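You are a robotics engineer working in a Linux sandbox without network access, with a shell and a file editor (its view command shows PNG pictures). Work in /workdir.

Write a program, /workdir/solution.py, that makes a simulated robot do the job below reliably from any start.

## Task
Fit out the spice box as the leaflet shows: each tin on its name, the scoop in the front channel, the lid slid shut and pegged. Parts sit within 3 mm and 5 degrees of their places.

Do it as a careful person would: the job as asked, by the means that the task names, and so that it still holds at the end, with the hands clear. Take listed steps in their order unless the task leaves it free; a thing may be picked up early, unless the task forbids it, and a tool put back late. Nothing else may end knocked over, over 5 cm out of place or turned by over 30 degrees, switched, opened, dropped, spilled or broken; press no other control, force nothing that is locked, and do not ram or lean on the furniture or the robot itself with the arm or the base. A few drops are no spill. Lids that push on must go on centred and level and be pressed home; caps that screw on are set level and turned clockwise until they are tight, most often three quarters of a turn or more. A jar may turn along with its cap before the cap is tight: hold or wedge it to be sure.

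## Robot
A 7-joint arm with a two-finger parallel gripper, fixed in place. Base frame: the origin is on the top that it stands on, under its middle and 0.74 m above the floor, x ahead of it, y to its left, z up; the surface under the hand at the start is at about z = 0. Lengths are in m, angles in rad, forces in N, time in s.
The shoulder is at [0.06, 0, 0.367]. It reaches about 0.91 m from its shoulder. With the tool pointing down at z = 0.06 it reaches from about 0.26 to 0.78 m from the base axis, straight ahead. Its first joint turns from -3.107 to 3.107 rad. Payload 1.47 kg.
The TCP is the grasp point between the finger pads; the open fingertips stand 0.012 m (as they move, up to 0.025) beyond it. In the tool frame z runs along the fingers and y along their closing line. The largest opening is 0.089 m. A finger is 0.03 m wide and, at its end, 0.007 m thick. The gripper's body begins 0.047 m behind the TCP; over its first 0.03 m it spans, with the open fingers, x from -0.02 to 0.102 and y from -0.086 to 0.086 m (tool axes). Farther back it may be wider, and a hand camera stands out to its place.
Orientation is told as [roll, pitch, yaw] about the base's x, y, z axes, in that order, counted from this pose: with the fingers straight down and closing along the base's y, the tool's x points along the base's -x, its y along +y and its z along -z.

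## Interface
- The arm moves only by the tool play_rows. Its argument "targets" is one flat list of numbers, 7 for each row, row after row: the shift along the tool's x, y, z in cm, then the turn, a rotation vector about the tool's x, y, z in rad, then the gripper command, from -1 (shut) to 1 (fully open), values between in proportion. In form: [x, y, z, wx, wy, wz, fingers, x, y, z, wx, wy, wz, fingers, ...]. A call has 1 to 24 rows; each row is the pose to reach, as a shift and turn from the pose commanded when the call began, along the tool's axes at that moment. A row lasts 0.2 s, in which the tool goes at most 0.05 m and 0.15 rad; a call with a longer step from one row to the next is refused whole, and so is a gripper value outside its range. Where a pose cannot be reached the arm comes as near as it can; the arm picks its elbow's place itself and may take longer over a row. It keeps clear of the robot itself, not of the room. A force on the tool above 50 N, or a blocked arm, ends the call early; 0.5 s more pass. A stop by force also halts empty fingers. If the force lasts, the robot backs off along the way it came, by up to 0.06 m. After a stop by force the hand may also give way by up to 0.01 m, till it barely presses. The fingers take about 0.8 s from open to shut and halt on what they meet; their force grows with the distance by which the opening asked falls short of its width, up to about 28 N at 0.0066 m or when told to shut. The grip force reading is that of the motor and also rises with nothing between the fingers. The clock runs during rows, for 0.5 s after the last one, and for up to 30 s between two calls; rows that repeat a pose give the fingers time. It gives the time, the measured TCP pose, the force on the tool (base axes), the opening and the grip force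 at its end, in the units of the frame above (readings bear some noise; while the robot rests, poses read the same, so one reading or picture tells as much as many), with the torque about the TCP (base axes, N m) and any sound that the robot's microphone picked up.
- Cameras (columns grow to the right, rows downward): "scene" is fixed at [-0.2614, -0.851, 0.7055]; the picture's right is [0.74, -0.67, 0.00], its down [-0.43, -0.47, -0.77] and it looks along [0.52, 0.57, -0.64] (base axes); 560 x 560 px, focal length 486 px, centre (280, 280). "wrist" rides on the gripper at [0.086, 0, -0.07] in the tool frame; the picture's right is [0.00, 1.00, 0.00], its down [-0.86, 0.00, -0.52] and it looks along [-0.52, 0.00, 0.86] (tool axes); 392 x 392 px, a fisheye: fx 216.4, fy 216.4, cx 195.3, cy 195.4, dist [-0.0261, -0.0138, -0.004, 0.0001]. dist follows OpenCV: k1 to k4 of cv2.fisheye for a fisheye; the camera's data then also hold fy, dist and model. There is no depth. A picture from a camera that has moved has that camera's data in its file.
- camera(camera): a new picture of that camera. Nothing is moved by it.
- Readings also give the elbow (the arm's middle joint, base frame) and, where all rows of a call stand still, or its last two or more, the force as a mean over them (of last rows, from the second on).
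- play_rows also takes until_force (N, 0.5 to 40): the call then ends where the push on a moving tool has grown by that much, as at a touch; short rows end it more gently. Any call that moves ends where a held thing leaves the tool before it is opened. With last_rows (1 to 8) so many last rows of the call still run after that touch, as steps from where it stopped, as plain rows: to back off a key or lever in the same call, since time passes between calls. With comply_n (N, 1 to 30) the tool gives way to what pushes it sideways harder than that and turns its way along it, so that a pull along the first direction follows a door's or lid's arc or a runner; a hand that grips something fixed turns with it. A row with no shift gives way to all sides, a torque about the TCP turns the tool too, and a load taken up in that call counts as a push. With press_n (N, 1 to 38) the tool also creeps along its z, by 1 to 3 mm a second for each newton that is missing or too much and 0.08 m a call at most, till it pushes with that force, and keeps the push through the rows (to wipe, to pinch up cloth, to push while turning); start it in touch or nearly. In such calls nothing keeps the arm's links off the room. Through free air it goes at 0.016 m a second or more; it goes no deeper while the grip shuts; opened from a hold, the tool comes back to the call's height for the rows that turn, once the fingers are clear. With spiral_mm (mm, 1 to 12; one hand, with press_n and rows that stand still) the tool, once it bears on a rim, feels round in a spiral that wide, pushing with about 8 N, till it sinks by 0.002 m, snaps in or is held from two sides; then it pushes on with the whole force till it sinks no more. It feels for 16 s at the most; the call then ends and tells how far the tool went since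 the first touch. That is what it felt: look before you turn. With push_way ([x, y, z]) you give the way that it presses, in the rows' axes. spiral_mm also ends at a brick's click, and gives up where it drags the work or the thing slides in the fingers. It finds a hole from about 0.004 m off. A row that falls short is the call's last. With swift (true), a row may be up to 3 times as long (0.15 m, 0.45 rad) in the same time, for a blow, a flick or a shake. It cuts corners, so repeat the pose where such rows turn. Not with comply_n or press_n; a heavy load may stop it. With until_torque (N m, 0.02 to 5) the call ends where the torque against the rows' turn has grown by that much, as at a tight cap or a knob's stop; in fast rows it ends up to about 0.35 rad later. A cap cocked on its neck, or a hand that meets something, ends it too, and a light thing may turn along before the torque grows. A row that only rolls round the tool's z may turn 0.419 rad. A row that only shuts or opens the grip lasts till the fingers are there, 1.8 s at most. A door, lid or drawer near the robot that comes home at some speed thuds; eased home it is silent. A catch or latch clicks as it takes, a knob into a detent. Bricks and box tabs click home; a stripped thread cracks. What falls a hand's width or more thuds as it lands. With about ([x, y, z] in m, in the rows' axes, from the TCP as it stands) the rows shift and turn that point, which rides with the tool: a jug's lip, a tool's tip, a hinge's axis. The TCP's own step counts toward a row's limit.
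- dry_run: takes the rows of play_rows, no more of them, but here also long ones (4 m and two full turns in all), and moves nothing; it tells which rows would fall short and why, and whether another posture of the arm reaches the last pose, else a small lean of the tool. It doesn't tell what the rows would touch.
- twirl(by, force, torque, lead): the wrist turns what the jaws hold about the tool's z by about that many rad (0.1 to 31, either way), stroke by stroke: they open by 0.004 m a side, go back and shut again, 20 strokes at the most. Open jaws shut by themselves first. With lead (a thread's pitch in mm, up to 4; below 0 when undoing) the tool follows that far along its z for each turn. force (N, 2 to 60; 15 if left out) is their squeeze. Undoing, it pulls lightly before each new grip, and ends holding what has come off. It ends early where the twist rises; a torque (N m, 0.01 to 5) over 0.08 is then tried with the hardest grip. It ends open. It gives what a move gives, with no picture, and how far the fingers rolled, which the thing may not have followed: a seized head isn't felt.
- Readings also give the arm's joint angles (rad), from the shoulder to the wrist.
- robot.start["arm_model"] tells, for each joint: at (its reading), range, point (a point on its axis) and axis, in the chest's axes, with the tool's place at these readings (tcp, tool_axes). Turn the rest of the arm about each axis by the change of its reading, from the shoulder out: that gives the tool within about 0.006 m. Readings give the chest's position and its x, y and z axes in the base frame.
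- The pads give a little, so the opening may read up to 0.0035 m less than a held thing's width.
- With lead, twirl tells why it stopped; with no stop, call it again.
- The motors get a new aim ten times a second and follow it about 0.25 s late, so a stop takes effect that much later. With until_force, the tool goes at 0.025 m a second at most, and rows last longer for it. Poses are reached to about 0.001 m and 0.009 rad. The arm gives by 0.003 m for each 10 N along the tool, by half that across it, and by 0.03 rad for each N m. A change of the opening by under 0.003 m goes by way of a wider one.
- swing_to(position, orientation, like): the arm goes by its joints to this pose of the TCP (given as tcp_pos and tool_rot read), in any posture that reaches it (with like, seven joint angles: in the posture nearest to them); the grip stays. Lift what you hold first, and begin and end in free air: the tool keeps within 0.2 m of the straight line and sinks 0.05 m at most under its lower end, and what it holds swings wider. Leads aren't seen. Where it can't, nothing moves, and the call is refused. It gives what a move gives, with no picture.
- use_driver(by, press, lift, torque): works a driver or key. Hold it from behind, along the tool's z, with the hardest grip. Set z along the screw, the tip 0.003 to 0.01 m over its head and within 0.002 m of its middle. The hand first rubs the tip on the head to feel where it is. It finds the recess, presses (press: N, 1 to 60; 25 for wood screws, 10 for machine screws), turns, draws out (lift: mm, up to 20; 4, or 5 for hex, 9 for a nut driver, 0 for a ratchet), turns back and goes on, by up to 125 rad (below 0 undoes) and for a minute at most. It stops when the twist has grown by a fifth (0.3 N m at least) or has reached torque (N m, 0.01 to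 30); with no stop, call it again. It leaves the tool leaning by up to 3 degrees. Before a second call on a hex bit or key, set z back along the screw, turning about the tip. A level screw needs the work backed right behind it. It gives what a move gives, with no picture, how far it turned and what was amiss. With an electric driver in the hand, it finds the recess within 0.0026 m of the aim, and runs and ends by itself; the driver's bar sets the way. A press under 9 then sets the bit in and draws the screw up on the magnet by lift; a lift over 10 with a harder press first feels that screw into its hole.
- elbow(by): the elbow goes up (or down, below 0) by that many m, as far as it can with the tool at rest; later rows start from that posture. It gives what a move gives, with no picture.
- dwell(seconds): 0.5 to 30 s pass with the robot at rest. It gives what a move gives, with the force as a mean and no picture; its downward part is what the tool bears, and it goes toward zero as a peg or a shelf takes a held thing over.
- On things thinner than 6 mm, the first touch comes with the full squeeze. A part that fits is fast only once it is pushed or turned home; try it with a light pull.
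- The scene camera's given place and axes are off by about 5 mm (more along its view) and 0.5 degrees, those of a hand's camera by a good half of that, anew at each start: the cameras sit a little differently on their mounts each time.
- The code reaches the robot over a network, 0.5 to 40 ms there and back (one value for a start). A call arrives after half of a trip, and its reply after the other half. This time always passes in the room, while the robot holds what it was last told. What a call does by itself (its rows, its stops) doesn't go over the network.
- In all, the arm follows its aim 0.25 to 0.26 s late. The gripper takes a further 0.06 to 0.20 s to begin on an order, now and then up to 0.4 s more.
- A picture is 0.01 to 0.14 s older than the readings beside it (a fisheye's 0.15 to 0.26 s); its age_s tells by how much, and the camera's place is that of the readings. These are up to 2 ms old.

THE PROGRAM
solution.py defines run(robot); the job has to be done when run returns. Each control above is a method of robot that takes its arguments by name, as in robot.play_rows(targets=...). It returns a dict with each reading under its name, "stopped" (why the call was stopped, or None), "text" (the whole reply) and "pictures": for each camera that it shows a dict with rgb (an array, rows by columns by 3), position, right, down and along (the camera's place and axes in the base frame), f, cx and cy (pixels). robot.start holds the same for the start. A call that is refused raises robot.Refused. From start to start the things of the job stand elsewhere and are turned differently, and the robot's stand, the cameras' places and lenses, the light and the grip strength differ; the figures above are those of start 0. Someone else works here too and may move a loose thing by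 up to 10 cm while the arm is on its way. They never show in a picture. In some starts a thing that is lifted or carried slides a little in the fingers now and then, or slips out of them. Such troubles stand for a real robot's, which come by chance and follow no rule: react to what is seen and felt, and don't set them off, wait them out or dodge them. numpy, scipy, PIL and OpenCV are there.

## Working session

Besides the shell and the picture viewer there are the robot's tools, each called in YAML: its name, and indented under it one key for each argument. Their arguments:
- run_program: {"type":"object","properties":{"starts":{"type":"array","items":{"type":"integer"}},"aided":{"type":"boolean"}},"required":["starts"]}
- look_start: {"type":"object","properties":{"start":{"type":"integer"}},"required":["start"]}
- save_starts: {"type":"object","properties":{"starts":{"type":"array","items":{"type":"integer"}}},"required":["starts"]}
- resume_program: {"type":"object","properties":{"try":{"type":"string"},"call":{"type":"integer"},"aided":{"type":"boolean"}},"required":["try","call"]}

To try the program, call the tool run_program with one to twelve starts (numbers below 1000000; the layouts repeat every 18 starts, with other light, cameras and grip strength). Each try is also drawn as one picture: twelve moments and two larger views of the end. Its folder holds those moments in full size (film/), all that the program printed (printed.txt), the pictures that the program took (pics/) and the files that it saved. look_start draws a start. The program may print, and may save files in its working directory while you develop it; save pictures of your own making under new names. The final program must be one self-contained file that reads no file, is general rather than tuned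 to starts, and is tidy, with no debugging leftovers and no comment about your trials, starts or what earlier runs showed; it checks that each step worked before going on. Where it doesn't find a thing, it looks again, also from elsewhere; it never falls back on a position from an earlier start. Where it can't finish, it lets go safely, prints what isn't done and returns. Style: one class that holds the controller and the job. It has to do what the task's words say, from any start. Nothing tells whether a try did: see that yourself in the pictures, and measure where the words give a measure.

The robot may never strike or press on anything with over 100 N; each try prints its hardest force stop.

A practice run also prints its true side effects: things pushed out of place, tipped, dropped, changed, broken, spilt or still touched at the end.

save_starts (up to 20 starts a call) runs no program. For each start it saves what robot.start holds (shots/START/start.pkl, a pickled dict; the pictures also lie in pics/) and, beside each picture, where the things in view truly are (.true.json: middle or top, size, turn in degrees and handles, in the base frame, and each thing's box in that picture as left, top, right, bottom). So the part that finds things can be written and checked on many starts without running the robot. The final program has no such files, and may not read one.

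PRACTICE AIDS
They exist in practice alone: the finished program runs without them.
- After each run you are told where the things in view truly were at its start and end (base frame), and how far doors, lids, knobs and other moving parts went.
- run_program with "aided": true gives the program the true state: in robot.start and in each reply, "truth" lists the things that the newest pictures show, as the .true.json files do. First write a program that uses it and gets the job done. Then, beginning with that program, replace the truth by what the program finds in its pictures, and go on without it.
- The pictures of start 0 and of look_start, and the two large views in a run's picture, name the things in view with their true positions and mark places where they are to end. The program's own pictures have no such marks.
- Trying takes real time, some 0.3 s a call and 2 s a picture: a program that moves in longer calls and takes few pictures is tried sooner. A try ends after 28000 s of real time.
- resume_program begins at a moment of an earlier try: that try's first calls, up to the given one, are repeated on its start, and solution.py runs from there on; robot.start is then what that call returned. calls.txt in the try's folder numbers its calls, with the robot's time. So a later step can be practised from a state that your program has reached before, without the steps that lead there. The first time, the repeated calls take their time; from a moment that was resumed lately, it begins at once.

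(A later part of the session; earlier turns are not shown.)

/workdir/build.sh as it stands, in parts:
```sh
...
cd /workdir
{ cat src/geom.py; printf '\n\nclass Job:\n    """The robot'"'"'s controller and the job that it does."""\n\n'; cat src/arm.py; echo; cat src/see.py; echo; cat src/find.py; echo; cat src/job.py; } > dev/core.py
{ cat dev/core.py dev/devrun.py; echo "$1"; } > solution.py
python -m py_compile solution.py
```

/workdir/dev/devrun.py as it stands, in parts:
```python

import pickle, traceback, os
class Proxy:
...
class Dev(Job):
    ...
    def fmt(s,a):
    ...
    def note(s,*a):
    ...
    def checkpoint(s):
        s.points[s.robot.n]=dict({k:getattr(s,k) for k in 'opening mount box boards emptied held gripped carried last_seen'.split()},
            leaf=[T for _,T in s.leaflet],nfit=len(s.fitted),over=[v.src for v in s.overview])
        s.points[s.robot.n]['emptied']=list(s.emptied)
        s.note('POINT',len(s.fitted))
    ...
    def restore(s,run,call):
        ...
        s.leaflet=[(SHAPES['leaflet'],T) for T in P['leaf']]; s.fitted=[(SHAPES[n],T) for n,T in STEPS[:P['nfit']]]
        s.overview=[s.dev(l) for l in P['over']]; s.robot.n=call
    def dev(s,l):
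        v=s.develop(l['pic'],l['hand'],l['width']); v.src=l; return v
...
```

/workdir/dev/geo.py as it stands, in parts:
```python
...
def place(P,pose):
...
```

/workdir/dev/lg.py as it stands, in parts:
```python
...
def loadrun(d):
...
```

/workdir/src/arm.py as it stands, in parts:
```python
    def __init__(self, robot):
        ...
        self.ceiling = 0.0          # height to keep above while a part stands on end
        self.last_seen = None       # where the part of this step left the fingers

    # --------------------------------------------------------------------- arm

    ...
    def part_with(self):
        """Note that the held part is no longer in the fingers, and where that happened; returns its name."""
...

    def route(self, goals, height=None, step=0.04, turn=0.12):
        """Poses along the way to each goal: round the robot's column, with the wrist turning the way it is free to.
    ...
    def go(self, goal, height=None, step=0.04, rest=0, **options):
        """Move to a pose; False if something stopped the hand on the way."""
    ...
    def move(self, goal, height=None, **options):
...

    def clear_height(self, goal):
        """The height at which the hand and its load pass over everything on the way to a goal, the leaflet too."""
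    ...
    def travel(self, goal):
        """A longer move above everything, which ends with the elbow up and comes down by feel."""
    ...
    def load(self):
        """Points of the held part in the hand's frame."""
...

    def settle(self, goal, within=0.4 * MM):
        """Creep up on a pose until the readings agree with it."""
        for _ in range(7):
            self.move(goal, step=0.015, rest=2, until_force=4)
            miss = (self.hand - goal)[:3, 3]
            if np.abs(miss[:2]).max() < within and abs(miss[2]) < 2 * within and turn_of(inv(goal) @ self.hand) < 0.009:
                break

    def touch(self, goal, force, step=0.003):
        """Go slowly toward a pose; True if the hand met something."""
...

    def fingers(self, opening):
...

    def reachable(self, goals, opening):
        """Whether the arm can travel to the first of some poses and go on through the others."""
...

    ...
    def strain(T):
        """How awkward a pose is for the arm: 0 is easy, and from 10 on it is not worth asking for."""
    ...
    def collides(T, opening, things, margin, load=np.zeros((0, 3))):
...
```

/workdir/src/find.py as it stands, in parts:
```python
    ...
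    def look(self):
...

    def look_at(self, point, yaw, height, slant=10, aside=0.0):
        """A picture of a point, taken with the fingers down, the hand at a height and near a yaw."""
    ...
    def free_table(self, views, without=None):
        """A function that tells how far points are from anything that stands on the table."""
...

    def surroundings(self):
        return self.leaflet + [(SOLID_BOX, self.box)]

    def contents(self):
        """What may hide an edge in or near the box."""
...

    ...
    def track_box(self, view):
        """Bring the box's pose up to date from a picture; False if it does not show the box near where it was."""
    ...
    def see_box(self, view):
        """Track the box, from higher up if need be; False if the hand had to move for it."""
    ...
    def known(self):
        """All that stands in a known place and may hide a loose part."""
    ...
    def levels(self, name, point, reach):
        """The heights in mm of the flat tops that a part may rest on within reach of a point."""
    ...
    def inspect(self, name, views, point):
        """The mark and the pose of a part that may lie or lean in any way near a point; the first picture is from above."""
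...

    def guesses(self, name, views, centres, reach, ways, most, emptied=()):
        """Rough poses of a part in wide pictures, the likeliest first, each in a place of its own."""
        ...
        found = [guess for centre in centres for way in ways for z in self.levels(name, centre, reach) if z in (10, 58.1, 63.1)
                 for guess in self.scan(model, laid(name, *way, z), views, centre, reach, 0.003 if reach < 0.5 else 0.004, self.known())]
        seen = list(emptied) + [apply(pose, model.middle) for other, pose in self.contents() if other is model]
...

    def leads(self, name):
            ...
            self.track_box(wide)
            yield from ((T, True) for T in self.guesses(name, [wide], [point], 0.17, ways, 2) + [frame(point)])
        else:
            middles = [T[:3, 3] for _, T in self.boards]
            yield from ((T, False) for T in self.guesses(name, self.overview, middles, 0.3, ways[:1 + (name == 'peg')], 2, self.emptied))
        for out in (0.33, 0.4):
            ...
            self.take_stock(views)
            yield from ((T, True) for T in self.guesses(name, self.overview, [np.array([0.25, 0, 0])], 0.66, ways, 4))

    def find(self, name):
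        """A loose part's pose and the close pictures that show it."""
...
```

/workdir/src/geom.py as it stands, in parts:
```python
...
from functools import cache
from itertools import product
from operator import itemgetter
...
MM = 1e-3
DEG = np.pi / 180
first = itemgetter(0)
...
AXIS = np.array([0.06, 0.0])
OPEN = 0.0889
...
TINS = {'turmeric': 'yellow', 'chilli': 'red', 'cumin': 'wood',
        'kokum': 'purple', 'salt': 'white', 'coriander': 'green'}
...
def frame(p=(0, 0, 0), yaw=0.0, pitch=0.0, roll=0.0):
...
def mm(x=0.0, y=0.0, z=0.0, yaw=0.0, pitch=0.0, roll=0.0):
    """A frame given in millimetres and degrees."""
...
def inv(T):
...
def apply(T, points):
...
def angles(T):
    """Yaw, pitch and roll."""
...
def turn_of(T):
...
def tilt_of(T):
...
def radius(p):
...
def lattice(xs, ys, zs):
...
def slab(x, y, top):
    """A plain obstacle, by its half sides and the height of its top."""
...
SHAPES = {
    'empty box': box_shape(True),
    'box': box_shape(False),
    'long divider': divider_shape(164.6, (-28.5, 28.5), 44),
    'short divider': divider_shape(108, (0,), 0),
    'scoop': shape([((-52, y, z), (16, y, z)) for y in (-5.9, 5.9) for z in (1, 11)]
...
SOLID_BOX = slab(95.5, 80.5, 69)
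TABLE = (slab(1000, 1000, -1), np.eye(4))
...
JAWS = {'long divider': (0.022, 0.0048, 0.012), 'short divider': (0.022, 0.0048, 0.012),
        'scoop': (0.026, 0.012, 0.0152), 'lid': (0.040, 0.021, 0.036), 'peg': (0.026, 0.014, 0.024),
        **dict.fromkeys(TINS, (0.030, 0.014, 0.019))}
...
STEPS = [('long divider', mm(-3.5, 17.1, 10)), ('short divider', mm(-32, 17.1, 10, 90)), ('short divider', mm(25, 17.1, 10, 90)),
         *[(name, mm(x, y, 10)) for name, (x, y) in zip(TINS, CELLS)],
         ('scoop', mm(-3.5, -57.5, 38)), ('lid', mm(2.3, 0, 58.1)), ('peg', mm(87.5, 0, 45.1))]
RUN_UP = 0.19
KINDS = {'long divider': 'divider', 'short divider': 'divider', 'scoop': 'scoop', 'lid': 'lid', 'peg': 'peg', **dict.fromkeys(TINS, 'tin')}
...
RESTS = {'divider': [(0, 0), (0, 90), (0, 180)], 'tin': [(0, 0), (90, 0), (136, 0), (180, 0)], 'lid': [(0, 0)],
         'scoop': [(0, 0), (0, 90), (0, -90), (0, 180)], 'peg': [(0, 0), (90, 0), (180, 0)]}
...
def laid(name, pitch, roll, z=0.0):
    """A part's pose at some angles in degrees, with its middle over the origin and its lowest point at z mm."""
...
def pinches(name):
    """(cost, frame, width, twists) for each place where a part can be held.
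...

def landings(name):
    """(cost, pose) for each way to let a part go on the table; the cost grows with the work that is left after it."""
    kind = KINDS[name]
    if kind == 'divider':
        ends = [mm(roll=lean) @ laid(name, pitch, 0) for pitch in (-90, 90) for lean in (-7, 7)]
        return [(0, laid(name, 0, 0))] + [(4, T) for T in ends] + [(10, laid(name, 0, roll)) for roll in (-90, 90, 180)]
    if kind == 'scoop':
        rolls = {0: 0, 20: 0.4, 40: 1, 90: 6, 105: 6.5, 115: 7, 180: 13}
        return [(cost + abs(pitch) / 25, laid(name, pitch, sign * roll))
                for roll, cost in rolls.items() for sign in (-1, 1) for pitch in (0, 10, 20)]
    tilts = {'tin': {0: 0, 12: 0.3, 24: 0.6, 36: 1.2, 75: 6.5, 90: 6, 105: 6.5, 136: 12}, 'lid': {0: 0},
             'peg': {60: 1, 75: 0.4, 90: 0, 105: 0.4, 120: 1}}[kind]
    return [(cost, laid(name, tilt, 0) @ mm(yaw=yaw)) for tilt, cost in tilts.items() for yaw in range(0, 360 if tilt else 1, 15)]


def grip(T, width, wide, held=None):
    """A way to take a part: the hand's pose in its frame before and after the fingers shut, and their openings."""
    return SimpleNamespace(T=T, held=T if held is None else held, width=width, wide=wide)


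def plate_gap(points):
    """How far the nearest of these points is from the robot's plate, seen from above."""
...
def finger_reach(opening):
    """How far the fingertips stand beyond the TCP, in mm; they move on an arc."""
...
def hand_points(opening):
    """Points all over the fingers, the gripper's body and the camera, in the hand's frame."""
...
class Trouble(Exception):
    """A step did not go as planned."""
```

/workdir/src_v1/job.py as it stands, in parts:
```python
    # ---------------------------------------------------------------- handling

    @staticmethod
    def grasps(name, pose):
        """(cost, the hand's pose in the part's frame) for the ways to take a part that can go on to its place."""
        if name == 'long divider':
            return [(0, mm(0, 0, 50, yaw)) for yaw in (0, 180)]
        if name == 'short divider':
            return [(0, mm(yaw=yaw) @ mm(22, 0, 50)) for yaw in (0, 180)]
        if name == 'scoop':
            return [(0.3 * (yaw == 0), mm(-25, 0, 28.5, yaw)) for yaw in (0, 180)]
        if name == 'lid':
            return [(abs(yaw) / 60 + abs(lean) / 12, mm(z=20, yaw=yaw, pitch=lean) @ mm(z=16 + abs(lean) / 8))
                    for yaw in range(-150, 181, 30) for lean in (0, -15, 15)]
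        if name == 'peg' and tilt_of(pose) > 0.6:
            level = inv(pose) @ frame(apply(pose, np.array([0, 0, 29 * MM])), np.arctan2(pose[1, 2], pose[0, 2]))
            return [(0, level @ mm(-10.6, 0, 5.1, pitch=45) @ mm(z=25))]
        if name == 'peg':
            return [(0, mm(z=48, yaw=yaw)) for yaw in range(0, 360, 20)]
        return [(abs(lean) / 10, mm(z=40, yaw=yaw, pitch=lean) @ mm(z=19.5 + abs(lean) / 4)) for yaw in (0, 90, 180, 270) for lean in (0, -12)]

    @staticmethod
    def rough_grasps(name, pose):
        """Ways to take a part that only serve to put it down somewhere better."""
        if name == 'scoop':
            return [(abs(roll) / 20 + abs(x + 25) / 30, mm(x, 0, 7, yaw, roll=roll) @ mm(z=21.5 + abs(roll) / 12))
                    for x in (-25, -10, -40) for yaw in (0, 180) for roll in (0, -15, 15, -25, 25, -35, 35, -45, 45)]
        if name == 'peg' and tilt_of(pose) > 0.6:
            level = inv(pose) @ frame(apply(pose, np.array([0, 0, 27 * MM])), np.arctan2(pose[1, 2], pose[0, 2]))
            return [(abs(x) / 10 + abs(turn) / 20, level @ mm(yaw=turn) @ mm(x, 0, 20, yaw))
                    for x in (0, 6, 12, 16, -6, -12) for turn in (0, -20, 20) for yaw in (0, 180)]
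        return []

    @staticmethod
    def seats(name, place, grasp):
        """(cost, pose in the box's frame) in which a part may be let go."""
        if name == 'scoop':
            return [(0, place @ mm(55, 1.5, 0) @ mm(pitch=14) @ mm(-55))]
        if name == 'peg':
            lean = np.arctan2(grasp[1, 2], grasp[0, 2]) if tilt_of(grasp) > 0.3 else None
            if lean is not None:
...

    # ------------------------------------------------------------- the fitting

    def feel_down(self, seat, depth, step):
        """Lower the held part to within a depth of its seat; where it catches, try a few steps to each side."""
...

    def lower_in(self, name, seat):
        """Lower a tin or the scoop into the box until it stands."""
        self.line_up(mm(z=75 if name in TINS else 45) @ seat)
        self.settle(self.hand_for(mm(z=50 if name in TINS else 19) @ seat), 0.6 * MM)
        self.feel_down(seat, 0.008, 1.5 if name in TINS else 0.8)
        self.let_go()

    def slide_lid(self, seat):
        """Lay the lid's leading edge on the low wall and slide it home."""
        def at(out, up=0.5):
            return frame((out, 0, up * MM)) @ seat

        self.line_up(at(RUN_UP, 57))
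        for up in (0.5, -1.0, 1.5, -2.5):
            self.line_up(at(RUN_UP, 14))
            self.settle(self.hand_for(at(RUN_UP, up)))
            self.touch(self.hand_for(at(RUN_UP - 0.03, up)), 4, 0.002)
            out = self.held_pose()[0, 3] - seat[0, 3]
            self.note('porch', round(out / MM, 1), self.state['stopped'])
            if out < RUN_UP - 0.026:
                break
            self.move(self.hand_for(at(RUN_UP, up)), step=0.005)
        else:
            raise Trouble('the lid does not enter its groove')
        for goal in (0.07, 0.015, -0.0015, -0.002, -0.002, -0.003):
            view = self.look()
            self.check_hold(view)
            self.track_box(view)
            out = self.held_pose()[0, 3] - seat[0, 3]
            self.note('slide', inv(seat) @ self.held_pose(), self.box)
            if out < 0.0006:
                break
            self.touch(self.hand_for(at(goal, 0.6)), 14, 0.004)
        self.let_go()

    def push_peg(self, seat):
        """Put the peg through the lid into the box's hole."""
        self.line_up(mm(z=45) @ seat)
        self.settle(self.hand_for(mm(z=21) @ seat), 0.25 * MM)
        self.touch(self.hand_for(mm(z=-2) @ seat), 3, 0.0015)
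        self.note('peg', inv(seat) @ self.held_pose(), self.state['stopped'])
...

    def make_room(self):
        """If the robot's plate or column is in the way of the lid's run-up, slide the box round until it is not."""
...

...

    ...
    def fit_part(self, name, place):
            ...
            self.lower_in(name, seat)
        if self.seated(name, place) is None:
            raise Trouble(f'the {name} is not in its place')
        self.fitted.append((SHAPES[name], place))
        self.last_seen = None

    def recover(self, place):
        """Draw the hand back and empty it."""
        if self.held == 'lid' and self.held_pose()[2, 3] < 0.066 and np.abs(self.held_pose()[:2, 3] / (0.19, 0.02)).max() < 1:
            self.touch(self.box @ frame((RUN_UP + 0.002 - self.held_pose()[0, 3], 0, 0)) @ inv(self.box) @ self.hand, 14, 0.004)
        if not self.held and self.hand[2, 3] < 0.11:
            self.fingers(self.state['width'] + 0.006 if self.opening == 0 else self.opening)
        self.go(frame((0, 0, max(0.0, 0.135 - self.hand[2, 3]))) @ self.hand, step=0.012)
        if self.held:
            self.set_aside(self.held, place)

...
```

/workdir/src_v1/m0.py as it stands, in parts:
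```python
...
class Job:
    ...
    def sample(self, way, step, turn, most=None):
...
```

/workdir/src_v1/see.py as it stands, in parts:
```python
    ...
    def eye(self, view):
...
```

```bash
cd /workdir; python - <<'E'
def rep(a,b):
    global s
    assert a in s,a
    s=s.replace(a,b)
s=open('src/find.py').read()
rep('''    def surroundings(self):
        return self.leaflet + [(SOLID_BOX, self.box)]

''','')
rep("def guesses(self, name, views, centres, reach, ways, most, emptied=()):","def guesses(self, name, views, centres, reach, ways, others, most, emptied=()):")
rep("0.003 if reach < 0.5 else 0.004, self.known())]","0.003 if reach < 0.5 else 0.004, others)]")
rep("[point], 0.17, ways, 2)","[point], 0.17, ways, self.known(), 2)")
rep("""            middles = [T[:3, 3] for _, T in self.boards]
            yield from ((T, False) for T in self.guesses(name, self.overview, middles, 0.3, ways[:1 + (name == 'peg')], 2, self.emptied))""",
"""            middles, others = [T[:3, 3] for _, T in self.boards], self.leaflet + [(SOLID_BOX, self.box)]
            yield from ((T, False) for T in self.guesses(name, self.overview, middles, 0.3, ways[:1 + (name == 'peg')], others, 2, self.emptied))""")
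rep("0.66, ways, 4))","0.66, ways, self.known(), 4))")
open('src/find.py','w').write(s)

s=open('src/arm.py').read()
rep('''            self.move(goal, step=0.015, rest=2, until_force=4)
            miss = (self.hand - goal)[:3, 3]
            if np.abs''','''            free = self.go(goal, step=0.015, rest=2, until_force=4)
            miss = (self.hand - goal)[:3, 3]
            if np.linalg.norm(miss) > (0.01 if free else 0.004):
                raise Trouble(f"the hand did not get to {np.round(goal[:3, 3], 3)}: {self.state['stopped']}")
            if not free or np.abs''')
open('src/arm.py','w').write(s)

s=open('src/job.py').read()
a=s.index("    # ------------------------------------------------------------- the fitting")
head='''    # ---------------------------------------------------------------- handling

    @staticmethod
    def grasps(name, pose):
        """(cost, the hand's pose in the part's frame) for the ways to take a part that can go on to its place."""
        if name == 'peg' and 1.3 < tilt_of(pose) < 1.85:
            level = inv(pose) @ frame(apply(pose, np.array([0, 0, 29 * MM])), np.arctan2(pose[1, 2], pose[0, 2]))
            return [(0, level @ mm(-10.6, 0, 5.1, pitch=45) @ mm(z=25))]
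        if tilt_of(pose) > (0.55 if name in (*TINS, 'lid') else 0.2):
            return []
        if name == 'long divider':
            return [(0, mm(0, 0, 50, yaw)) for yaw in (0, 180)]
        if name == 'short divider':
            return [(0, mm(yaw=yaw) @ mm(22, 0, 50)) for yaw in (0, 180)]
        if name == 'scoop':
            return [(0.3 * (yaw == 0), mm(-25, 0, 28.5, yaw)) for yaw in (0, 180)]
        if name == 'lid':
            return [(abs(yaw) / 30 + back / 60 + abs(lean) / 12, mm(z=20, yaw=yaw + back, pitch=lean) @ mm(z=16 + abs(lean) / 8))
                    for yaw in range(-30, 31, 15) for back in (0, 180) for lean in (0, -15, 15)]
        if name == 'peg':
            return [(0, mm(z=48, yaw=yaw)) for yaw in range(0, 360, 20)]
        return [(abs(lean) / 10, mm(z=40, yaw=yaw, pitch=lean) @ mm(z=19.5 + abs(lean) / 4)) for yaw in (0, 90, 180, 270) for lean in (0, -12)]

    @staticmethod
    def seats(name, place, grasp):
        """(cost, pose in the box's frame) in which a part may be let go."""
        if name == 'scoop':
            return [(0, place @ mm(55, 1.5, 0) @ mm(pitch=14) @ mm(-55))]
        if name == 'peg' and tilt_of(grasp) > 0.3:
            return [(abs(yaw) / 20, place @ frame(yaw=yaw * DEG - np.arctan2(grasp[1, 2], grasp[0, 2]))) for yaw in (0, -20, 20, -40, 40, -70, 70)]
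        if name == 'peg':
            return [(abs(yaw) / 200, place @ frame(yaw=yaw * DEG - angles(grasp)[0])) for yaw in range(-180, 180, 45)]
        if name in TINS:
            return [(3 * (yaw != 0), place @ mm(yaw=yaw)) for yaw in (0, 90, 180, 270)]
        return [(0, place @ mm(yaw=yaw)) for yaw in (0, 180)[:1 + ('divider' in name)]]

    def awkward(self, T):
        """The cost of taking a part with the hand at a pose; it is high near poses that have failed."""
        tips = T @ mm(z=-20)
        return self.strain(T) + sum(3 for B in self.blocked if np.linalg.norm((B @ mm(z=-20) - tips)[:3, 3]) < 0.012
                                    and tilt_of(inv(B) @ T) < 0.35 and abs(B[:3, 1] @ T[:3, 1]) > 0.9)

    def open_way(self, T, wide, near):
        """Whether the open hand can come down its axis to a pose."""
        return not (self.collides(T, wide, self.leaflet, 0.005) or any(self.collides(T @ mm(z=z), wide, near, 0.001) for z in (0, 10, 25, 45)))

    def options(self, name, pose, place, near):
        """(cost, grasp, seat), the best first, for each way to take a part and fit it that looks clear."""
        out, (usual, width, _) = [], JAWS[name]
        for cost, T in self.grasps(name, pose):
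            wide = next((wide for wide in (usual, width + 0.006) if self.open_way(pose @ T, wide, near)), None)
            for extra, seat in self.seats(name, place, T) if wide else ():
                ends = [self.box @ seat @ T] + [self.box @ frame((RUN_UP, 0, 0)) @ seat @ T] * (name == 'lid')
                out.append((cost + extra + (wide < usual) + self.awkward(pose @ T) + sum(map(self.strain, ends))
                            + 0.05 * turn_of(inv(self.hand) @ pose @ T), grip(T, width, wide), seat))
        return sorted((option for option in out if option[0] < 10), key=first)

    @staticmethod
    def landing_costs(grasp, costs, poses):
        """The cost of each landing for a part held so: endless where the hand would lean too far or meet the table."""
        lean = np.arccos(np.clip(poses[:, 2, :3] @ grasp.held[:3, 2], -1, 1)) / DEG
        points = apply(grasp.held, np.vstack([hand_points(grasp.width), hand_points(grasp.wide)]))
        lowest = (points @ poses[:, 2, :3].T).min(0) + poses[:, 2, 3]
        return np.where((lean < 76) & (lowest > 0.2 * MM), costs + (lean / 50) ** 2, np.inf)

    def regrasps(self, name, pose, near):
        """Ways to take a part that only serve to lay it down better, the best first."""
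        model, ways, found = SHAPES[name], landings(name), []
        pads = [(0, 0, 11), (0.3, 0, 7), (0.6, 0, 4), (0.9, 0, 2.6), (0.6, 8, 7), (0.6, -8, 7), (1.2, 12, 3), (1.2, -12, 3)]
        for (cost, pinch, width, twists), turn in product(pinches(name), range(0, 360, 10)):
            for roll in twists:
                hand, squared = pinch @ mm(roll=roll) @ mm(pitch=turn), pinch @ mm(pitch=turn)
                lean, across = tilt_of(pose @ hand) / DEG, width * (np.cos(roll * DEG) + 0.85 * abs(np.sin(roll * DEG)))
                for flip, (loose, aside, depth), spare in product((0, 180), pads, (0.012, 0.0065)) if lean < 58 else ():
                    pad = mm(yaw=flip) @ mm(aside, 0, finger_reach(width) - depth)
                    grasp = grip(hand @ pad, width, round(across + spare, 4), squared @ pad)
                    if apply(pose @ grasp.T, hand_points(grasp.wide))[:, 2].min() > 0:
                        found.append((cost + loose + 0.6 * (spare < 0.01) + abs(roll) / 25 + (lean / 50) ** 2
                                      + self.awkward(pose @ grasp.T) + self.landing_costs(grasp, *ways).min(), grasp))
        itself = [(model, np.eye(4))]
        for cost, grasp in sorted(found, key=first):
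            part = apply(inv(grasp.T), model.hull)
            if (cost < 22 and part[np.abs(part[:, 0] + 0.035) < 0.07, 2].max() < 0.038
                    and not self.collides(grasp.held, grasp.width, itself, -0.001)
                    and not any(self.collides(grasp.T @ mm(z=z), grasp.wide, itself, 0.001) for z in (0, 8, 20))
                    and self.open_way(pose @ grasp.T, grasp.wide, near)):
                self.note('regrasp', round(cost, 1), grasp.T, grasp.width, grasp.wide)
                yield grasp

    def neighbours(self, name, pose, views):
        """What stands so near a part that the fingers have to mind it; other loose parts count once it has strayed."""
        near = [TABLE, (SHAPES['box'], self.box)] + self.boards + self.contents()
        point = apply(pose, SHAPES[name].middle)
        loose = {other for other, _ in STEPS[len(self.fitted) + 1:]} if len(views) > 1 else set()
        for other in sorted(loose | ({'block'} if loose or name == 'peg' else set())):
            model, hiding = SHAPES[other], self.known() + [(SHAPES[name], pose)]
            for _, T in self.scan(model, mm(z=16 if other == 'scoop' else 10), views, point, 0.07 + model.hull[:, 0].max(), 0.002, hiding, most=1):
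                T = self.fit(model, T, views, (2, 2, 0, 0, 0, 3 * bool(model.period)), hiding)
                if np.prod(self.support(model, T, views, hiding)) > 0.4 and np.linalg.norm((apply(T, model.middle) - point)[:2]) > 0.012:
                    self.note('near', other, T)
                    near.append((model, T))
        return near

    def can_take(self, pose, grasp):
        goal = pose @ grasp.T
        return self.reachable([goal @ mm(z=60), goal @ mm(z=22), goal, frame((0, 0, 0.012)) @ goal], grasp.wide)

    def lettering(self, pose, view):
        """A tin's pose turned so that its name reads from -y, as the labels in the box do."""
        ticks = np.arange(-24, 24.1, 0.5)
        top = self.sample(view.rgb, self.project(view, apply(pose, MM * lattice(ticks, ticks, [30]).reshape(97, 97, 3))), cv2.INTER_CUBIC).mean(2)
        fine = np.abs(top - cv2.GaussianBlur(top, (0, 0), 2.5))
        band = lattice(np.arange(-12, 12.1), np.arange(-16.5, -11.4), [0])
        yaw = max(range(0, 360, 2), key=lambda a: np.sqrt(self.sample(fine, 2 * apply(mm(yaw=a), band)[:, 1::-1] + 48)).mean())
        return pose @ mm(yaw=yaw)

    def look_again(self, name, pose, views):
        """A part's pose with one more picture, taken from right above it."""
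        middle = apply(pose, SHAPES[name].middle)
        rests = [frame((-middle[0], -middle[1], 0)) @ pose]
        if len(views) == 1:
            rests += [laid(name, 90 * (tilt_of(pose) > 1), 0, z) for z in self.levels(name, middle, 0)]
        mark, now = self.spot(name, views + [self.look()], middle, 0.008, rests)
        if mark < 0.33:
            raise Trouble(f'the {name} is no longer where it was seen')
        spins = (0, 180) if SHAPES[name].period else range(360)
        return min((now @ mm(yaw=spin) for spin in spins), key=lambda T: turn_of(inv(pose) @ T))

    def take(self, name, pose, grasp, views=None):
        """Grip a part; with the pictures that showed it, look once more first."""
        self.opening = grasp.wide
        self.travel(pose @ grasp.T @ mm(z=60))
        pose = self.look_again(name, pose, views) if views else pose
        goal, middle = pose @ grasp.T, apply(pose, SHAPES[name].middle)
        self.last_seen = middle * (1, 1, 0)
        self.blocked.append(goal)
        self.settle(goal @ mm(z=22))
        # Fingertips that go down almost to the top on which the part lies feel for that top, then rise by their arc.
        low = apply(goal, hand_points(grasp.width))[:, 2].min() < apply(pose, SHAPES[name].hull)[:, 2].min() + 0.002
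        arc = (finger_reach(grasp.width) - finger_reach(grasp.wide)) * MM
        met = self.touch(goal @ frame((0, 0, -(arc + 0.002) * low)), 3, 0.002)
        if met and (inv(goal) @ self.hand)[2, 3] > 0.003:
            raise Trouble(f'the fingers met something on their way to the {name}')
        if met:
            self.move(frame((0, 0, arc + 0.0006)) @ self.hand, rest=1)
        elif np.abs((inv(goal) @ self.hand)[:2, 3]).max() > 0.6 * MM:
            self.settle(goal)
        self.fingers(0)
        self.note('grip', name, self.state['width'], inv(goal) @ self.hand, met)
        if not grasp.width - 0.002 < self.state['width'] < grasp.width + 0.005:
            raise Trouble(f'the fingers did not close on the {name}')
        # The pads centre and square the part, so only the hand's miss along their faces counts.
        miss = inv(goal) @ self.hand
        self.gripped = self.carried = inv(grasp.held @ frame(miss[:3, 3] * (1, 0, 1), pitch=angles(miss)[1]))
        self.held, self.grasp, self.last_seen, self.blocked, self.ceiling = name, grasp, None, [], 0.0
        self.emptied.append(middle)
        self.parked = [p for p in self.parked if np.linalg.norm((p - middle)[:2]) > 0.06]

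    def lift(self):
        """Raise the part just taken, and bring it out from under the robot's plate."""
        self.move(frame((0, 0, 0.012)) @ self.hand, step=0.006)
        up = frame((0, 0, 0.028)) @ self.hand
        self.move(up if tilt_of(up) < 0.1 or plate_gap(up[None, :3, 3]) > 0.09 else self.hand @ mm(z=28), step=0.015)
        out = frame((*0.01 * (self.hand[:2, 3] - AXIS) / radius(self.hand[:3, 3]), 0))
        clear = self.hand
        while plate_gap(apply(clear, self.load())) < 0.012 or (self.held == 'lid' and radius(clear[:3, 3]) < 0.21):
            clear = out @ clear
        self.move(clear, step=0.015)

    def check_hold(self, view):
        """Measure how a tin, the lid or the peg sits in the fingers now; it may have slid down or swung between the pads."""
        model, pivot = SHAPES[self.held], frame((view.hand @ mm(z=-18))[:3, 3], angles(view.hand)[0])
        play = {'peg': (0.3, 0.3, 2, 0.5, 0.7, 0), 'lid': (0.7, 0.7, 2, 2, 3, 2)}.get(self.held, (0.4, 0.4, 2, 0.7, 2, 0))

        def fitted(start):
            T = self.fit(model, pivot @ start @ inv(pivot) @ view.hand @ self.gripped, [view], play, pivot=pivot)
            return self.support(model, T, [view])[0], inv(view.hand) @ T

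        mark, self.carried = fitted(np.eye(4))
        swings = (0,) if self.held == 'peg' else (0, -4, 4, -9, 9)
        slid = max((fitted(mm(z=z, pitch=pitch)) for z in (0, -3, -6, -9) for pitch in swings), key=first)
        self.note('hold', self.held, round(mark, 2), mm(z=18) @ self.carried @ inv(self.gripped) @ mm(z=-18),
                  round(slid[0], 2), mm(z=18) @ slid[1] @ inv(self.gripped) @ mm(z=-18))
        if slid[0] > mark + 0.12:
            self.gripped = self.carried = slid[1]

    def hand_for(self, pose):
        """The hand's pose that puts the held part at a pose in the box's frame."""
        return self.box @ pose @ inv(self.carried)

    def held_pose(self):
        """The held part's pose in the box's frame."""
        return inv(self.box) @ self.hand @ self.carried

    def line_up(self, pose):
        """Bring the held part to a pose in the box's frame, measuring both the box and the hold there."""
        for _ in range(4):
            self.travel(self.hand_for(pose))
            view = self.look()
            if self.held in (*TINS, 'lid', 'peg'):
                self.check_hold(view)
            if self.see_box(view) and np.linalg.norm((self.hand_for(pose) - self.hand)[:3, 3]) < 0.008:
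                return
        raise Trouble('the box keeps moving')

    def depth_left(self, seat):
        return self.held_pose()[2, 3] - seat[2, 3]

    def let_go(self, opening=None):
        name = self.part_with()
        self.fingers(opening or JAWS[name][2])
        self.move(self.hand @ mm(z=20), step=0.008)
        self.move(self.hand @ mm(z=25) if opening else frame((0, 0, 0.05)) @ self.hand)

    def clearings(self, name, rest):
        """(cost, pose) for a part let go in some way on free table; a divider on end is to lean on a wall of the box."""
        model, gap = SHAPES[name], self.free_table(self.overview)
        if 'divider' in name and abs(rest[2, 0]) > 0.9:
            along = rest[:3, 0] / rest[2, 0]
            rim = apply(rest, model.middle) + along * (0.069 - apply(rest, model.middle)[2])
            stand = frame(yaw=-np.arctan2(along[1], along[0])) @ frame(-rim * (1, 1, 0)) @ rest
            poses = [self.box @ mm(yaw=yaw) @ mm(-7 - (80.5 if yaw % 180 else 95.5), y) @ stand for yaw in range(0, 360, 90) for y in (-45, 0, 45)]
            return [(2 * (gap(apply(T, model.middle) - T[:3, 0] * T[2, 0] * 0.1) < 0.004), T) for T in poses]
        size = np.linalg.norm((model.hull - model.middle)[:, :2], axis=1).max()
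        spots = lattice(np.arange(0, 0.7, 0.02), np.arange(-0.6, 0.6, 0.02), [0])
        room = np.min([gap(spots)] + [np.linalg.norm((spots - p)[:, :2], axis=1) - 0.05 for p in self.parked], axis=0)
        costs = 60 * np.maximum(0, size + 0.05 - room) + 1.5 * np.linalg.norm(spots - self.hand[:3, 3], axis=1)
        costs[(radius(spots) < 0.27) | (radius(spots) > 0.55) | (plate_gap(spots[:, None]) < size + 0.04)] = np.inf
        out = []
        for _ in range(5):
            spot = spots[costs.argmin()]
            out += [(costs.min(), frame(spot, yaw * DEG) @ rest) for yaw in range(0, 360, 20)]
            costs[np.linalg.norm(spots - spot, axis=1) < 0.08] = np.inf
        return out

    def parking(self, name, place):
        """A pose on the table for the held part, in reach of the hand as it holds it now and as it will take it next."""
        costs, rests = landings(name)
        costs, near = self.landing_costs(self.grasp, costs, rests), [(SOLID_BOX, self.box)]
        tall = near + [(slab(*model.blocks[0, 1, :2] / MM, 58), T) for model, T in self.boards]

        def cost(T):
            goal = T @ inv(self.carried)
            yaw, pitch, roll = angles(goal)
            mirrored = frame(goal[:3, 3], yaw, -pitch, -roll)
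            if self.grasps(name, T):
                ahead = min([option[0] for option in self.options(name, T, place, near)] + [10])
            else:
                ahead = self.strain(mirrored) + 3 * self.collides(mirrored, self.grasp.wide, self.leaflet, 0.01)
            return (self.strain(goal) + ahead + 3 * self.collides(goal, self.grasp.wide, tall, 0.005)
                    + 30 * (not self.open_way(goal, self.grasp.wide, near) or self.collides(goal, self.grasp.wide, self.leaflet, 0.02, self.load())))

        for k in np.argsort(costs)[:min(6, np.isfinite(costs).sum())]:
            for mark, T in sorted(((extra + cost(T), T) for extra, T in self.clearings(name, rests[k])), key=first)[:8]:
                goal = T @ inv(self.carried)
                if mark < 25 and self.reachable([frame((0, 0, 0.04)) @ goal, goal, goal @ mm(z=45)], self.opening):
                    self.note('park', round(costs[k], 1), round(mark, 1), T, goal)
                    return T
        raise Trouble(f'found no place to lay the {name} down')

    def set_aside(self, name, place):
        """Put the held part down in the best way that its grasp allows; returns its pose."""
        for _ in range(3):
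            pose = self.parking(name, place)
            goal = pose @ inv(self.carried)
            self.travel(frame((0, 0, max(0.03, self.clear_height(goal) - goal[2, 3]))) @ goal)
            self.touch(frame((0, 0, -0.012)) @ goal, 1.5, 0.003)
            if self.hand[2, 3] - goal[2, 3] < 0.016:
                break
            self.parked.append(apply(pose, SHAPES[name].middle))
        else:
            raise Trouble(f'something is in the way wherever the {name} is to be laid down')
        if 'divider' in name and tilt_of(pose) < 0.1:
            self.touch(frame((0, 0, -0.006)) @ self.hand, 4, 0.002)
        pose = self.hand @ self.carried
        self.let_go(self.grasp.width + 0.012)
        top = apply(pose, SHAPES[name].hull)[:, 2].max()
        self.ceiling = top + 0.02 if top > 0.09 else 0.0
        return pose

    def fetch(self, name, place):
        """Find a part and take it in a way that suits its place, turning it over first if need be; returns its seat."""
        pose, views = self.find(name)
        for _ in range(6):
            near = self.neighbours(name, pose, views)
            pose = self.lettering(pose, views[0]) if name in TINS and tilt_of(pose) < 0.55 else pose
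            for cost, grasp, seat in self.options(name, pose, place, near)[:8]:
                if self.can_take(pose, grasp):
                    self.note('take', name, round(cost, 1), pose @ grasp.T)
                    self.take(name, pose, grasp, views)
                    if not self.in_groove():
                        self.lift()
                    return seat
            grasp = next((g for g in islice(self.regrasps(name, pose, near), 150) if self.can_take(pose, g)), None)
            if grasp is None:
                raise Trouble(f'found no way to take the {name}')
            self.take(name, pose, grasp)
            self.lift()
            pose = self.set_aside(name, place)
            pose, views = (pose, []) if self.ceiling else self.find(name)
        raise Trouble(f'the {name} could not be turned the right way up')

'''
s=head+s[a:]
a=s.index("    def lower_in(self"); b=s.index("    def make_room(self")
s=s[:a]+'''    def lower_in(self, name, seat):
        """Lower a tin or the scoop into the box until it stands."""
        self.line_up(mm(z=75 if name in TINS else 48) @ seat)
        self.settle(self.hand_for(mm(z=54 if name in TINS else 26) @ seat), 0.6 * MM)
        aim = self.feel_down(seat, 0.008, 1.5 if name in TINS else 0.8)
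        if np.abs((self.held_pose() - aim)[:2, 3]).max() > 0.6 * MM:
            self.settle(self.hand_for(frame((0, 0, self.depth_left(seat) + 0.0012)) @ aim))
        self.let_go()

    def in_groove(self):
        """Whether the hand holds the lid with its nose in the box."""
        x, y, z = self.held_pose()[:3, 3]
        return self.held == 'lid' and -0.005 < x < RUN_UP - 0.005 and abs(y) < 0.008 and 0.05 < z < 0.066

    def start_lid(self, seat):
        """Bring the lid in between the side walls with its nose dipped, let the low wall lift it level, and push it into the groove."""
        def at(out, up):
            return frame((out, 0, up * MM)) @ seat

        for up in (4.5, 7, 2.5, 4.5):
            self.move(frame((0, 0, max(0, 0.015 - self.depth_left(seat)))) @ self.hand, step=0.008)
            self.line_up(at(RUN_UP, 16))
            knob, nose = apply(self.carried, MM * np.array([(0, 0, 20), (-90, 0, 0)]))
            dip = frame(knob, pitch=np.copysign(3.5 * DEG, nose[0])) @ frame(-knob)
            self.settle(self.hand_for(at(RUN_UP, up + 5.5)) @ dip)
            self.touch(self.hand_for(at(0.172, up + 5.5)) @ dip, 8, 0.002)
            self.note('porch', inv(seat) @ self.held_pose(), self.state['ft_force'])
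            if self.held_pose()[0, 3] - seat[0, 3] < 0.178:
                self.move(self.hand_for(at(0.172, 0)) @ dip, step=0.002)
                self.gripped = self.carried = inv(dip) @ self.carried
                self.touch(self.hand_for(at(0.135, 0.3)), 8, 0.002)
                view = self.look()
                self.track_box(view)
                level = self.carried
                self.check_hold(view)
                self.note('entered', inv(seat) @ self.held_pose(), self.state['ft_force'])
                if self.held_pose()[0, 3] - seat[0, 3] < 0.15 and tilt_of(self.held_pose()) < 4 * DEG:
                    self.carried = level
                    return
            self.touch(self.box @ frame((RUN_UP + 0.002 - self.held_pose()[0, 3], 0, 0)) @ inv(self.box) @ self.hand, 14, 0.004)
        raise Trouble('the lid does not enter its groove')

    def slide_lid(self, seat):
        """Slide the lid home, following the box if that gives way."""
        if not self.in_groove():
            self.start_lid(seat)
        for _ in range(6):
            out = self.held_pose()[0, 3] - seat[0, 3]
            goal = max(out - 0.062, -0.003) if out < 0.03 else max(out - 0.062, 0.015)
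            step = frame((seat[0, 3] + goal - self.held_pose()[0, 3], -self.held_pose()[1, 3], 0))
            self.touch(self.box @ step @ inv(self.box) @ self.hand, 12, 0.004)
            self.track_box(self.look())
            self.note('slide', inv(seat) @ self.held_pose(), self.box, self.state['ft_force'])
            if goal < 0 and self.held_pose()[0, 3] - seat[0, 3] < 0.002:
                break
        self.let_go()

    def push_peg(self, seat):
        """Feel the peg's height on the lid, then put it through the lid into the box's hole."""
        self.line_up(mm(-10, 0, 48) @ seat)
        if not self.touch(self.hand_for(mm(-10, 0, 10) @ seat), 1.0, 0.002):
            raise Trouble('the peg did not meet the lid')
        self.carried = inv(self.hand) @ frame((0, 0, 0.018 - self.depth_left(seat))) @ self.hand @ self.carried
        self.move(self.hand_for(mm(-10, 0, 21) @ seat))
        self.settle(self.hand_for(mm(z=21) @ seat), 0.3 * MM)
        aim = self.feel_down(seat, 0.015, 1.2)
        for force in (3, 8, 15):
            self.touch(self.hand_for(mm(z=-2) @ aim), force, 0.002)
            self.note('peg', inv(seat) @ self.held_pose(), self.state['ft_force'])
            if self.depth_left(seat) < 0.002:
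                break
        if self.depth_left(seat) > 0.008:
            raise Trouble('the peg does not go in')
        self.let_go()

    def press(self, point, force, shift=(0, 0, 0)):
        """Press the shut fingertips on a point of the box's frame and drag it by a shift; returns the height at which they bore."""
        stands = [self.box @ frame(point, yaw) @ mm(z=finger_reach(0)) for yaw in (0, np.pi)]
        goal = min(stands, key=lambda T: self.strain(T) + 0.1 * turn_of(inv(self.hand) @ T))
        self.opening = 0.0
        self.travel(goal @ mm(z=45))
        self.settle(goal @ mm(z=12))
        self.touch(goal @ mm(z=-3), force, 0.002)
        height = point[2] + (self.hand - goal)[2, 3]
        self.note('press', round(height / MM, 1), np.round(np.array(shift) / MM, 1), self.state['ft_force'])
        if np.any(shift) and height < point[2] + 0.004:
            way = self.box[:3, :3] @ shift
            self.play(self.route([frame(way) @ self.hand], step=0.002)[:21] + [frame(way) @ self.hand] * 2, press_n=force)
        self.move(self.hand @ mm(z=50), step=0.012)
        return height

    def seated(self, name, place):
        """Look at a part's place; how far the part lies from it in the box's frame, or None if it is not there."""
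        model = SHAPES[name]
        self.fitted.append((model, place))
        try:
            for _ in range(2):
                view = self.look_at(apply(self.box @ place, model.middle), angles(self.hand)[0], 0.19 if name in ('lid', 'long divider') else 0.15, 8)
                if self.see_box(view):
                    break
        finally:
            self.fitted.pop()
        others = [(SHAPES['box'], self.box)] + self.contents()
        starts = [self.box @ mm(x) @ place for x in {'scoop': (0, -5, 5, -10, 10, -16, 16), 'lid': (0, 4, 8)}.get(name, (0,))]
        fits = [self.fit(model, T, [view], (2, 2, 0.5, 0, 0, 2 * bool(model.period)), others, reaches=(4, 3, 2, 1.5)) for T in starts]
        (edges, paints), T = max(((self.support(model, T, [view], others), T) for T in fits), key=lambda f: f[0][0])
        self.note('seated', name, round(edges, 2), round(paints, 2), inv(self.box @ place) @ T)
        return (inv(self.box) @ T - place)[:3, 3] * (1, 1, 0) if edges > 0.45 and (paints > 0.25 or 'divider' in name) else None

    def make_good(self, name, place):
        """Check that a part is in its place, and coax it there if it is a little off."""
        if name == 'peg':
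            if abs(self.press(apply(place, np.array([0, 0, 36 * MM])), 8)[()] - place[2, 3] - 0.036) > 0.0035:
                raise Trouble('the peg is not home')
            return
        top = {'scoop': (-25, 0, 12), 'lid': (0, 0, 27)}.get(name, (0, 0, 46))
        for tries_left in (2, 1, 0):
            off = self.seated(name, place)
            if off is None:
                raise Trouble(f'the {name} is not in its place')
            if 'divider' in name or np.linalg.norm(off) < (0.0018 if tries_left else 0.0028):
                return
            if tries_left:
                self.press(apply(place, MM * np.array(top)) + off, 8 if name == 'lid' else 3, -off * (1.5 if name == 'lid' else 1))
        raise Trouble(f'the {name} does not stay in its place')

'''.replace("[()]","")+s[b:]
rep("""        if self.seated(name, place) is None:
            raise Trouble(f'the {name} is not in its place')
""","""        self.make_good(name, place)
""")
rep("        self.last_seen = None\n\n    def recover","        self.last_seen, self.blocked = None, []\n\n    def recover")
rep("if self.held == 'lid' and self.held_pose()[2, 3] < 0.066 and np.abs(self.held_pose()[:2, 3] / (0.19, 0.02)).max() < 1:","if self.held and self.in_groove():")
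rep("""        if not self.held and self.hand[2, 3] < 0.11:
            self.fingers(self.state['width'] + 0.006 if self.opening == 0 else self.opening)
        self.go(frame((0, 0, max(0.0, 0.135 - self.hand[2, 3]))) @ self.hand, step=0.012)
""","""        if not self.held and self.opening == 0 and self.state['width'] > 0.002:
            self.fingers(min(self.state['width'] + 0.006, OPEN))
        if not self.held:
            self.go(self.hand @ mm(z=30), step=0.012)
        self.go(frame((0, 0, max(0.0, self.clear_height(self.hand) - self.hand[2, 3]))) @ self.hand, step=0.012)
""")
open('src/job.py','w').write(s)

s=open('src/geom.py').read()
rep("import product","import islice, product")
a=s.index("def landings(name):"); b=s.index("def grip(")
s=s[:a]+'''@cache
def landings(name):
    """The costs and the poses of the ways to let a part go on the table; a cost tells the work that is left after it."""
    kind = KINDS[name]
    if kind == 'divider':
        ways = [(0, laid(name, 0, 0))] + [(10, laid(name, 0, roll)) for roll in (-90, 90, 180)]
        ways += [(4, mm(z=0.3, roll=lean) @ laid(name, pitch, 0)) for pitch in (-90, 90) for lean in (-7, 7)]
    elif kind == 'scoop':
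        rolls = {0: 0, 20: 0.4, 40: 1, 90: 6, 105: 6.5, 115: 7, 180: 13}
        ways = [(cost + pitch / 25, laid(name, pitch, sign * roll)) for roll, cost in rolls.items() for sign in (-1, 1) for pitch in (0, 10, 20)]
    else:
        tilts = {'tin': {0: 0, 12: 0.3, 24: 0.6, 36: 1.2, 75: 6.5, 90: 6, 105: 6.5, 136: 12}, 'lid': {0: 0},
                 'peg': {60: 1, 75: 0.4, 90: 0, 105: 0.4, 120: 1}}[kind]
        ways = [(cost, laid(name, tilt, 0) @ mm(yaw=yaw)) for tilt, cost in tilts.items() for yaw in range(0, 360 if tilt else 1, 15)]
    return tuple(map(np.array, zip(*ways)))


'''+s[b:]
open('src/geom.py','w').write(s)

s=open('dev/devrun.py').read()
rep("'opening mount box boards emptied held gripped carried last_seen'","'opening mount box boards emptied held gripped carried last_seen grasp ceiling'")
rep("s.points[s.robot.n]['emptied']=list(s.emptied)","s.points[s.robot.n].update(emptied=list(s.emptied),parked=list(s.parked),blocked=list(s.blocked))")
rep("        s.overview=[s.dev(l) for l in P['over']]; s.robot.n=call","""        s.overview=[s.dev(l) for l in P['over']]; s.robot.n=call
        if not isinstance(s.boards[0],tuple): s.boards=[(slab(125,130,9),frame(b*(1,1,0),angles(s.box)[0])) for b in s.boards]""")
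rep("import pickle, traceback, os","import pickle, traceback, os, warnings\nwarnings.filterwarnings('ignore',message='Gimbal')")
open('dev/devrun.py','w').write(s)
E
./build.sh; cat > dev/i1.py <<'E'
exec(open('/workdir/dev/lg.py').read())
import time,warnings; warnings.filterwarnings('ignore',message='Gimbal')
def cases(run):
    J,L=loadrun(run); J.note=lambda *a:0
    for i,l in enumerate(L):
        if l.get('tag',[0])[0]=='wide' and i+3<len(L) and L[i+3].get('tag',[0])[0]=='close':
            name=l['tag'][1]; p=L[i+1]['tag'][2]
            t=min([t for t in l['truth'] if name in t['name'] and (name!='lid' or 'peg' not in t['name'])],key=lambda t:np.linalg.norm(np.array(t['centre'])[:2]-p[:2]))
            V=[view(J,L,k) for k in range(i,i+4)]
            J.box=l['box']; J.fitted=[]; J.track_box(V[0]); J.state=dict(tcp_pos=V[3].hand[:3,3],tool_rot=angles(V[3].hand)[::-1])
            yield J,name,V,p,t,i,l['tag'][2]
if __name__=='__main__':
  ims=[]
  for run,sel in (('016_start3',(15,)),('016_start8',(15,21,27,39,117,123))):
    for J,name,V,p,t,i,q in cases(run):
        if i not in sel: continue
        m=SHAPES[name]; t0=time.time(); G=J.guesses(name,V[:1],[q],0.17,RESTS[KINDS[name]],J.known(),2); t1=time.time()
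        mark,T=J.inspect(name,V[1:],p); t2=time.time()
        print(run,i,name,'guess',[int(1e3*np.linalg.norm((apply(g,m.middle)-t['centre'])[:2])) for g in G],'%.2f'%mark,np.round((apply(T,m.middle)-t['centre'])*1e3,1),'tilt %.0f'%(tilt_of(T)/DEG),t['tilt'],'%.0f %.0fs'%(t1-t0,t2-t1))
        J.fitted=[(SHAPES[n],P) for n,P in STEPS[:0]]
        g=next(J.regrasps(name,T,[TABLE,(SHAPES['box'],J.box)]),None)
        if g: c=J.landing_costs(g,*landings(name)); print('     ',fmt(g.T),fmt(T@g.T),g.width,g.wide,'land %.1f'%c.min(),fmt(landings(name)[1][c.argmin()]@g.held),'%.0fs'%(time.time()-t2))
E
python dev/i1.py
```

```text
016_start3 15 long divider guess [25, 27] 0.23 [ 0.7 -0.7  0.3] tilt 91 90 1 30s
      <-62.5 13.2 22.0|30.0 0.0 -90.0> <265.5 364.2 80.2|-92.6 -7.7 0.7> 0.044 0.056 land 5.1 <-0.0 -4.6 145.6|90.0 53.0 -0.0> 2s
016_start8 15 long divider guess [0, 31] 0.47 [-0.1  0.4  0. ] tilt 180 0 1 32s
      <-88.0 -0.0 1.4|0.0 40.0 180.0> <446.9 113.0 42.6|-179.6 -40.0 0.0> 0.0048 0.0168 land 5.0 <-20.6 20.8 169.3|-171.7 49.5 10.8> 3s
016_start8 21 short divider guess [28, 98] 0.43 [ 1.3  1.  -2.2] tilt 90 72 1 11s
      <-8.0 11.9 22.0|-40.0 -0.0 -90.0> <435.5 13.8 28.6|91.5 39.1 -0.1> 0.044 0.056 land 4.7 <0.0 6.2 47.4|-90.0 -43.0 0.0> 1s
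016_start8 27 short divider guess [81, 56] 0.09 [ 24.5 -53.5  23. ] tilt 8 35 1 19s
      <16.0 0.0 36.0|0.0 0.0 0.0> <350.6 142.6 98.0|172.9 -7.8 -2.8> 0.0048 0.0168 land 0.0 <16.0 0.0 36.0|0.0 0.0 0.0> 3s
016_start8 39 chilli guess [1, 36] 0.75 [-0.5  1.3 -0.1] tilt 0 0 1 5s
      <0.0 0.0 59.0|-165.0 0.0 0.0> <354.5 279.3 69.0|171.2 0.0 0.0> 0.014 0.026 land 0.0 <0.0 0.0 59.0|-165.0 0.0 0.0> 5s
016_start8 117 scoop guess [1, 32] 0.64 [-0.   1.3  0.5] tilt 29 26 1 8s
      <-11.0 0.0 27.0|180.0 0.0 0.0> <214.4 554.3 38.4|-140.5 7.9 27.7> 0.012 0.024 land 0.0 <-11.0 0.0 27.0|180.0 0.0 0.0> 3s
016_start8 123 lid guess [6, 97] 0.47 [-0.2  0.8  0. ] tilt 16 16 0 5s
      <-2.4 0.0 34.8|0.0 -10.0 0.0> <325.5 41.3 69.3|-97.8 5.7 -0.5> 0.021 0.033 land 0.0 <-2.4 0.0 34.8|0.0 -10.0 0.0> 1s
```

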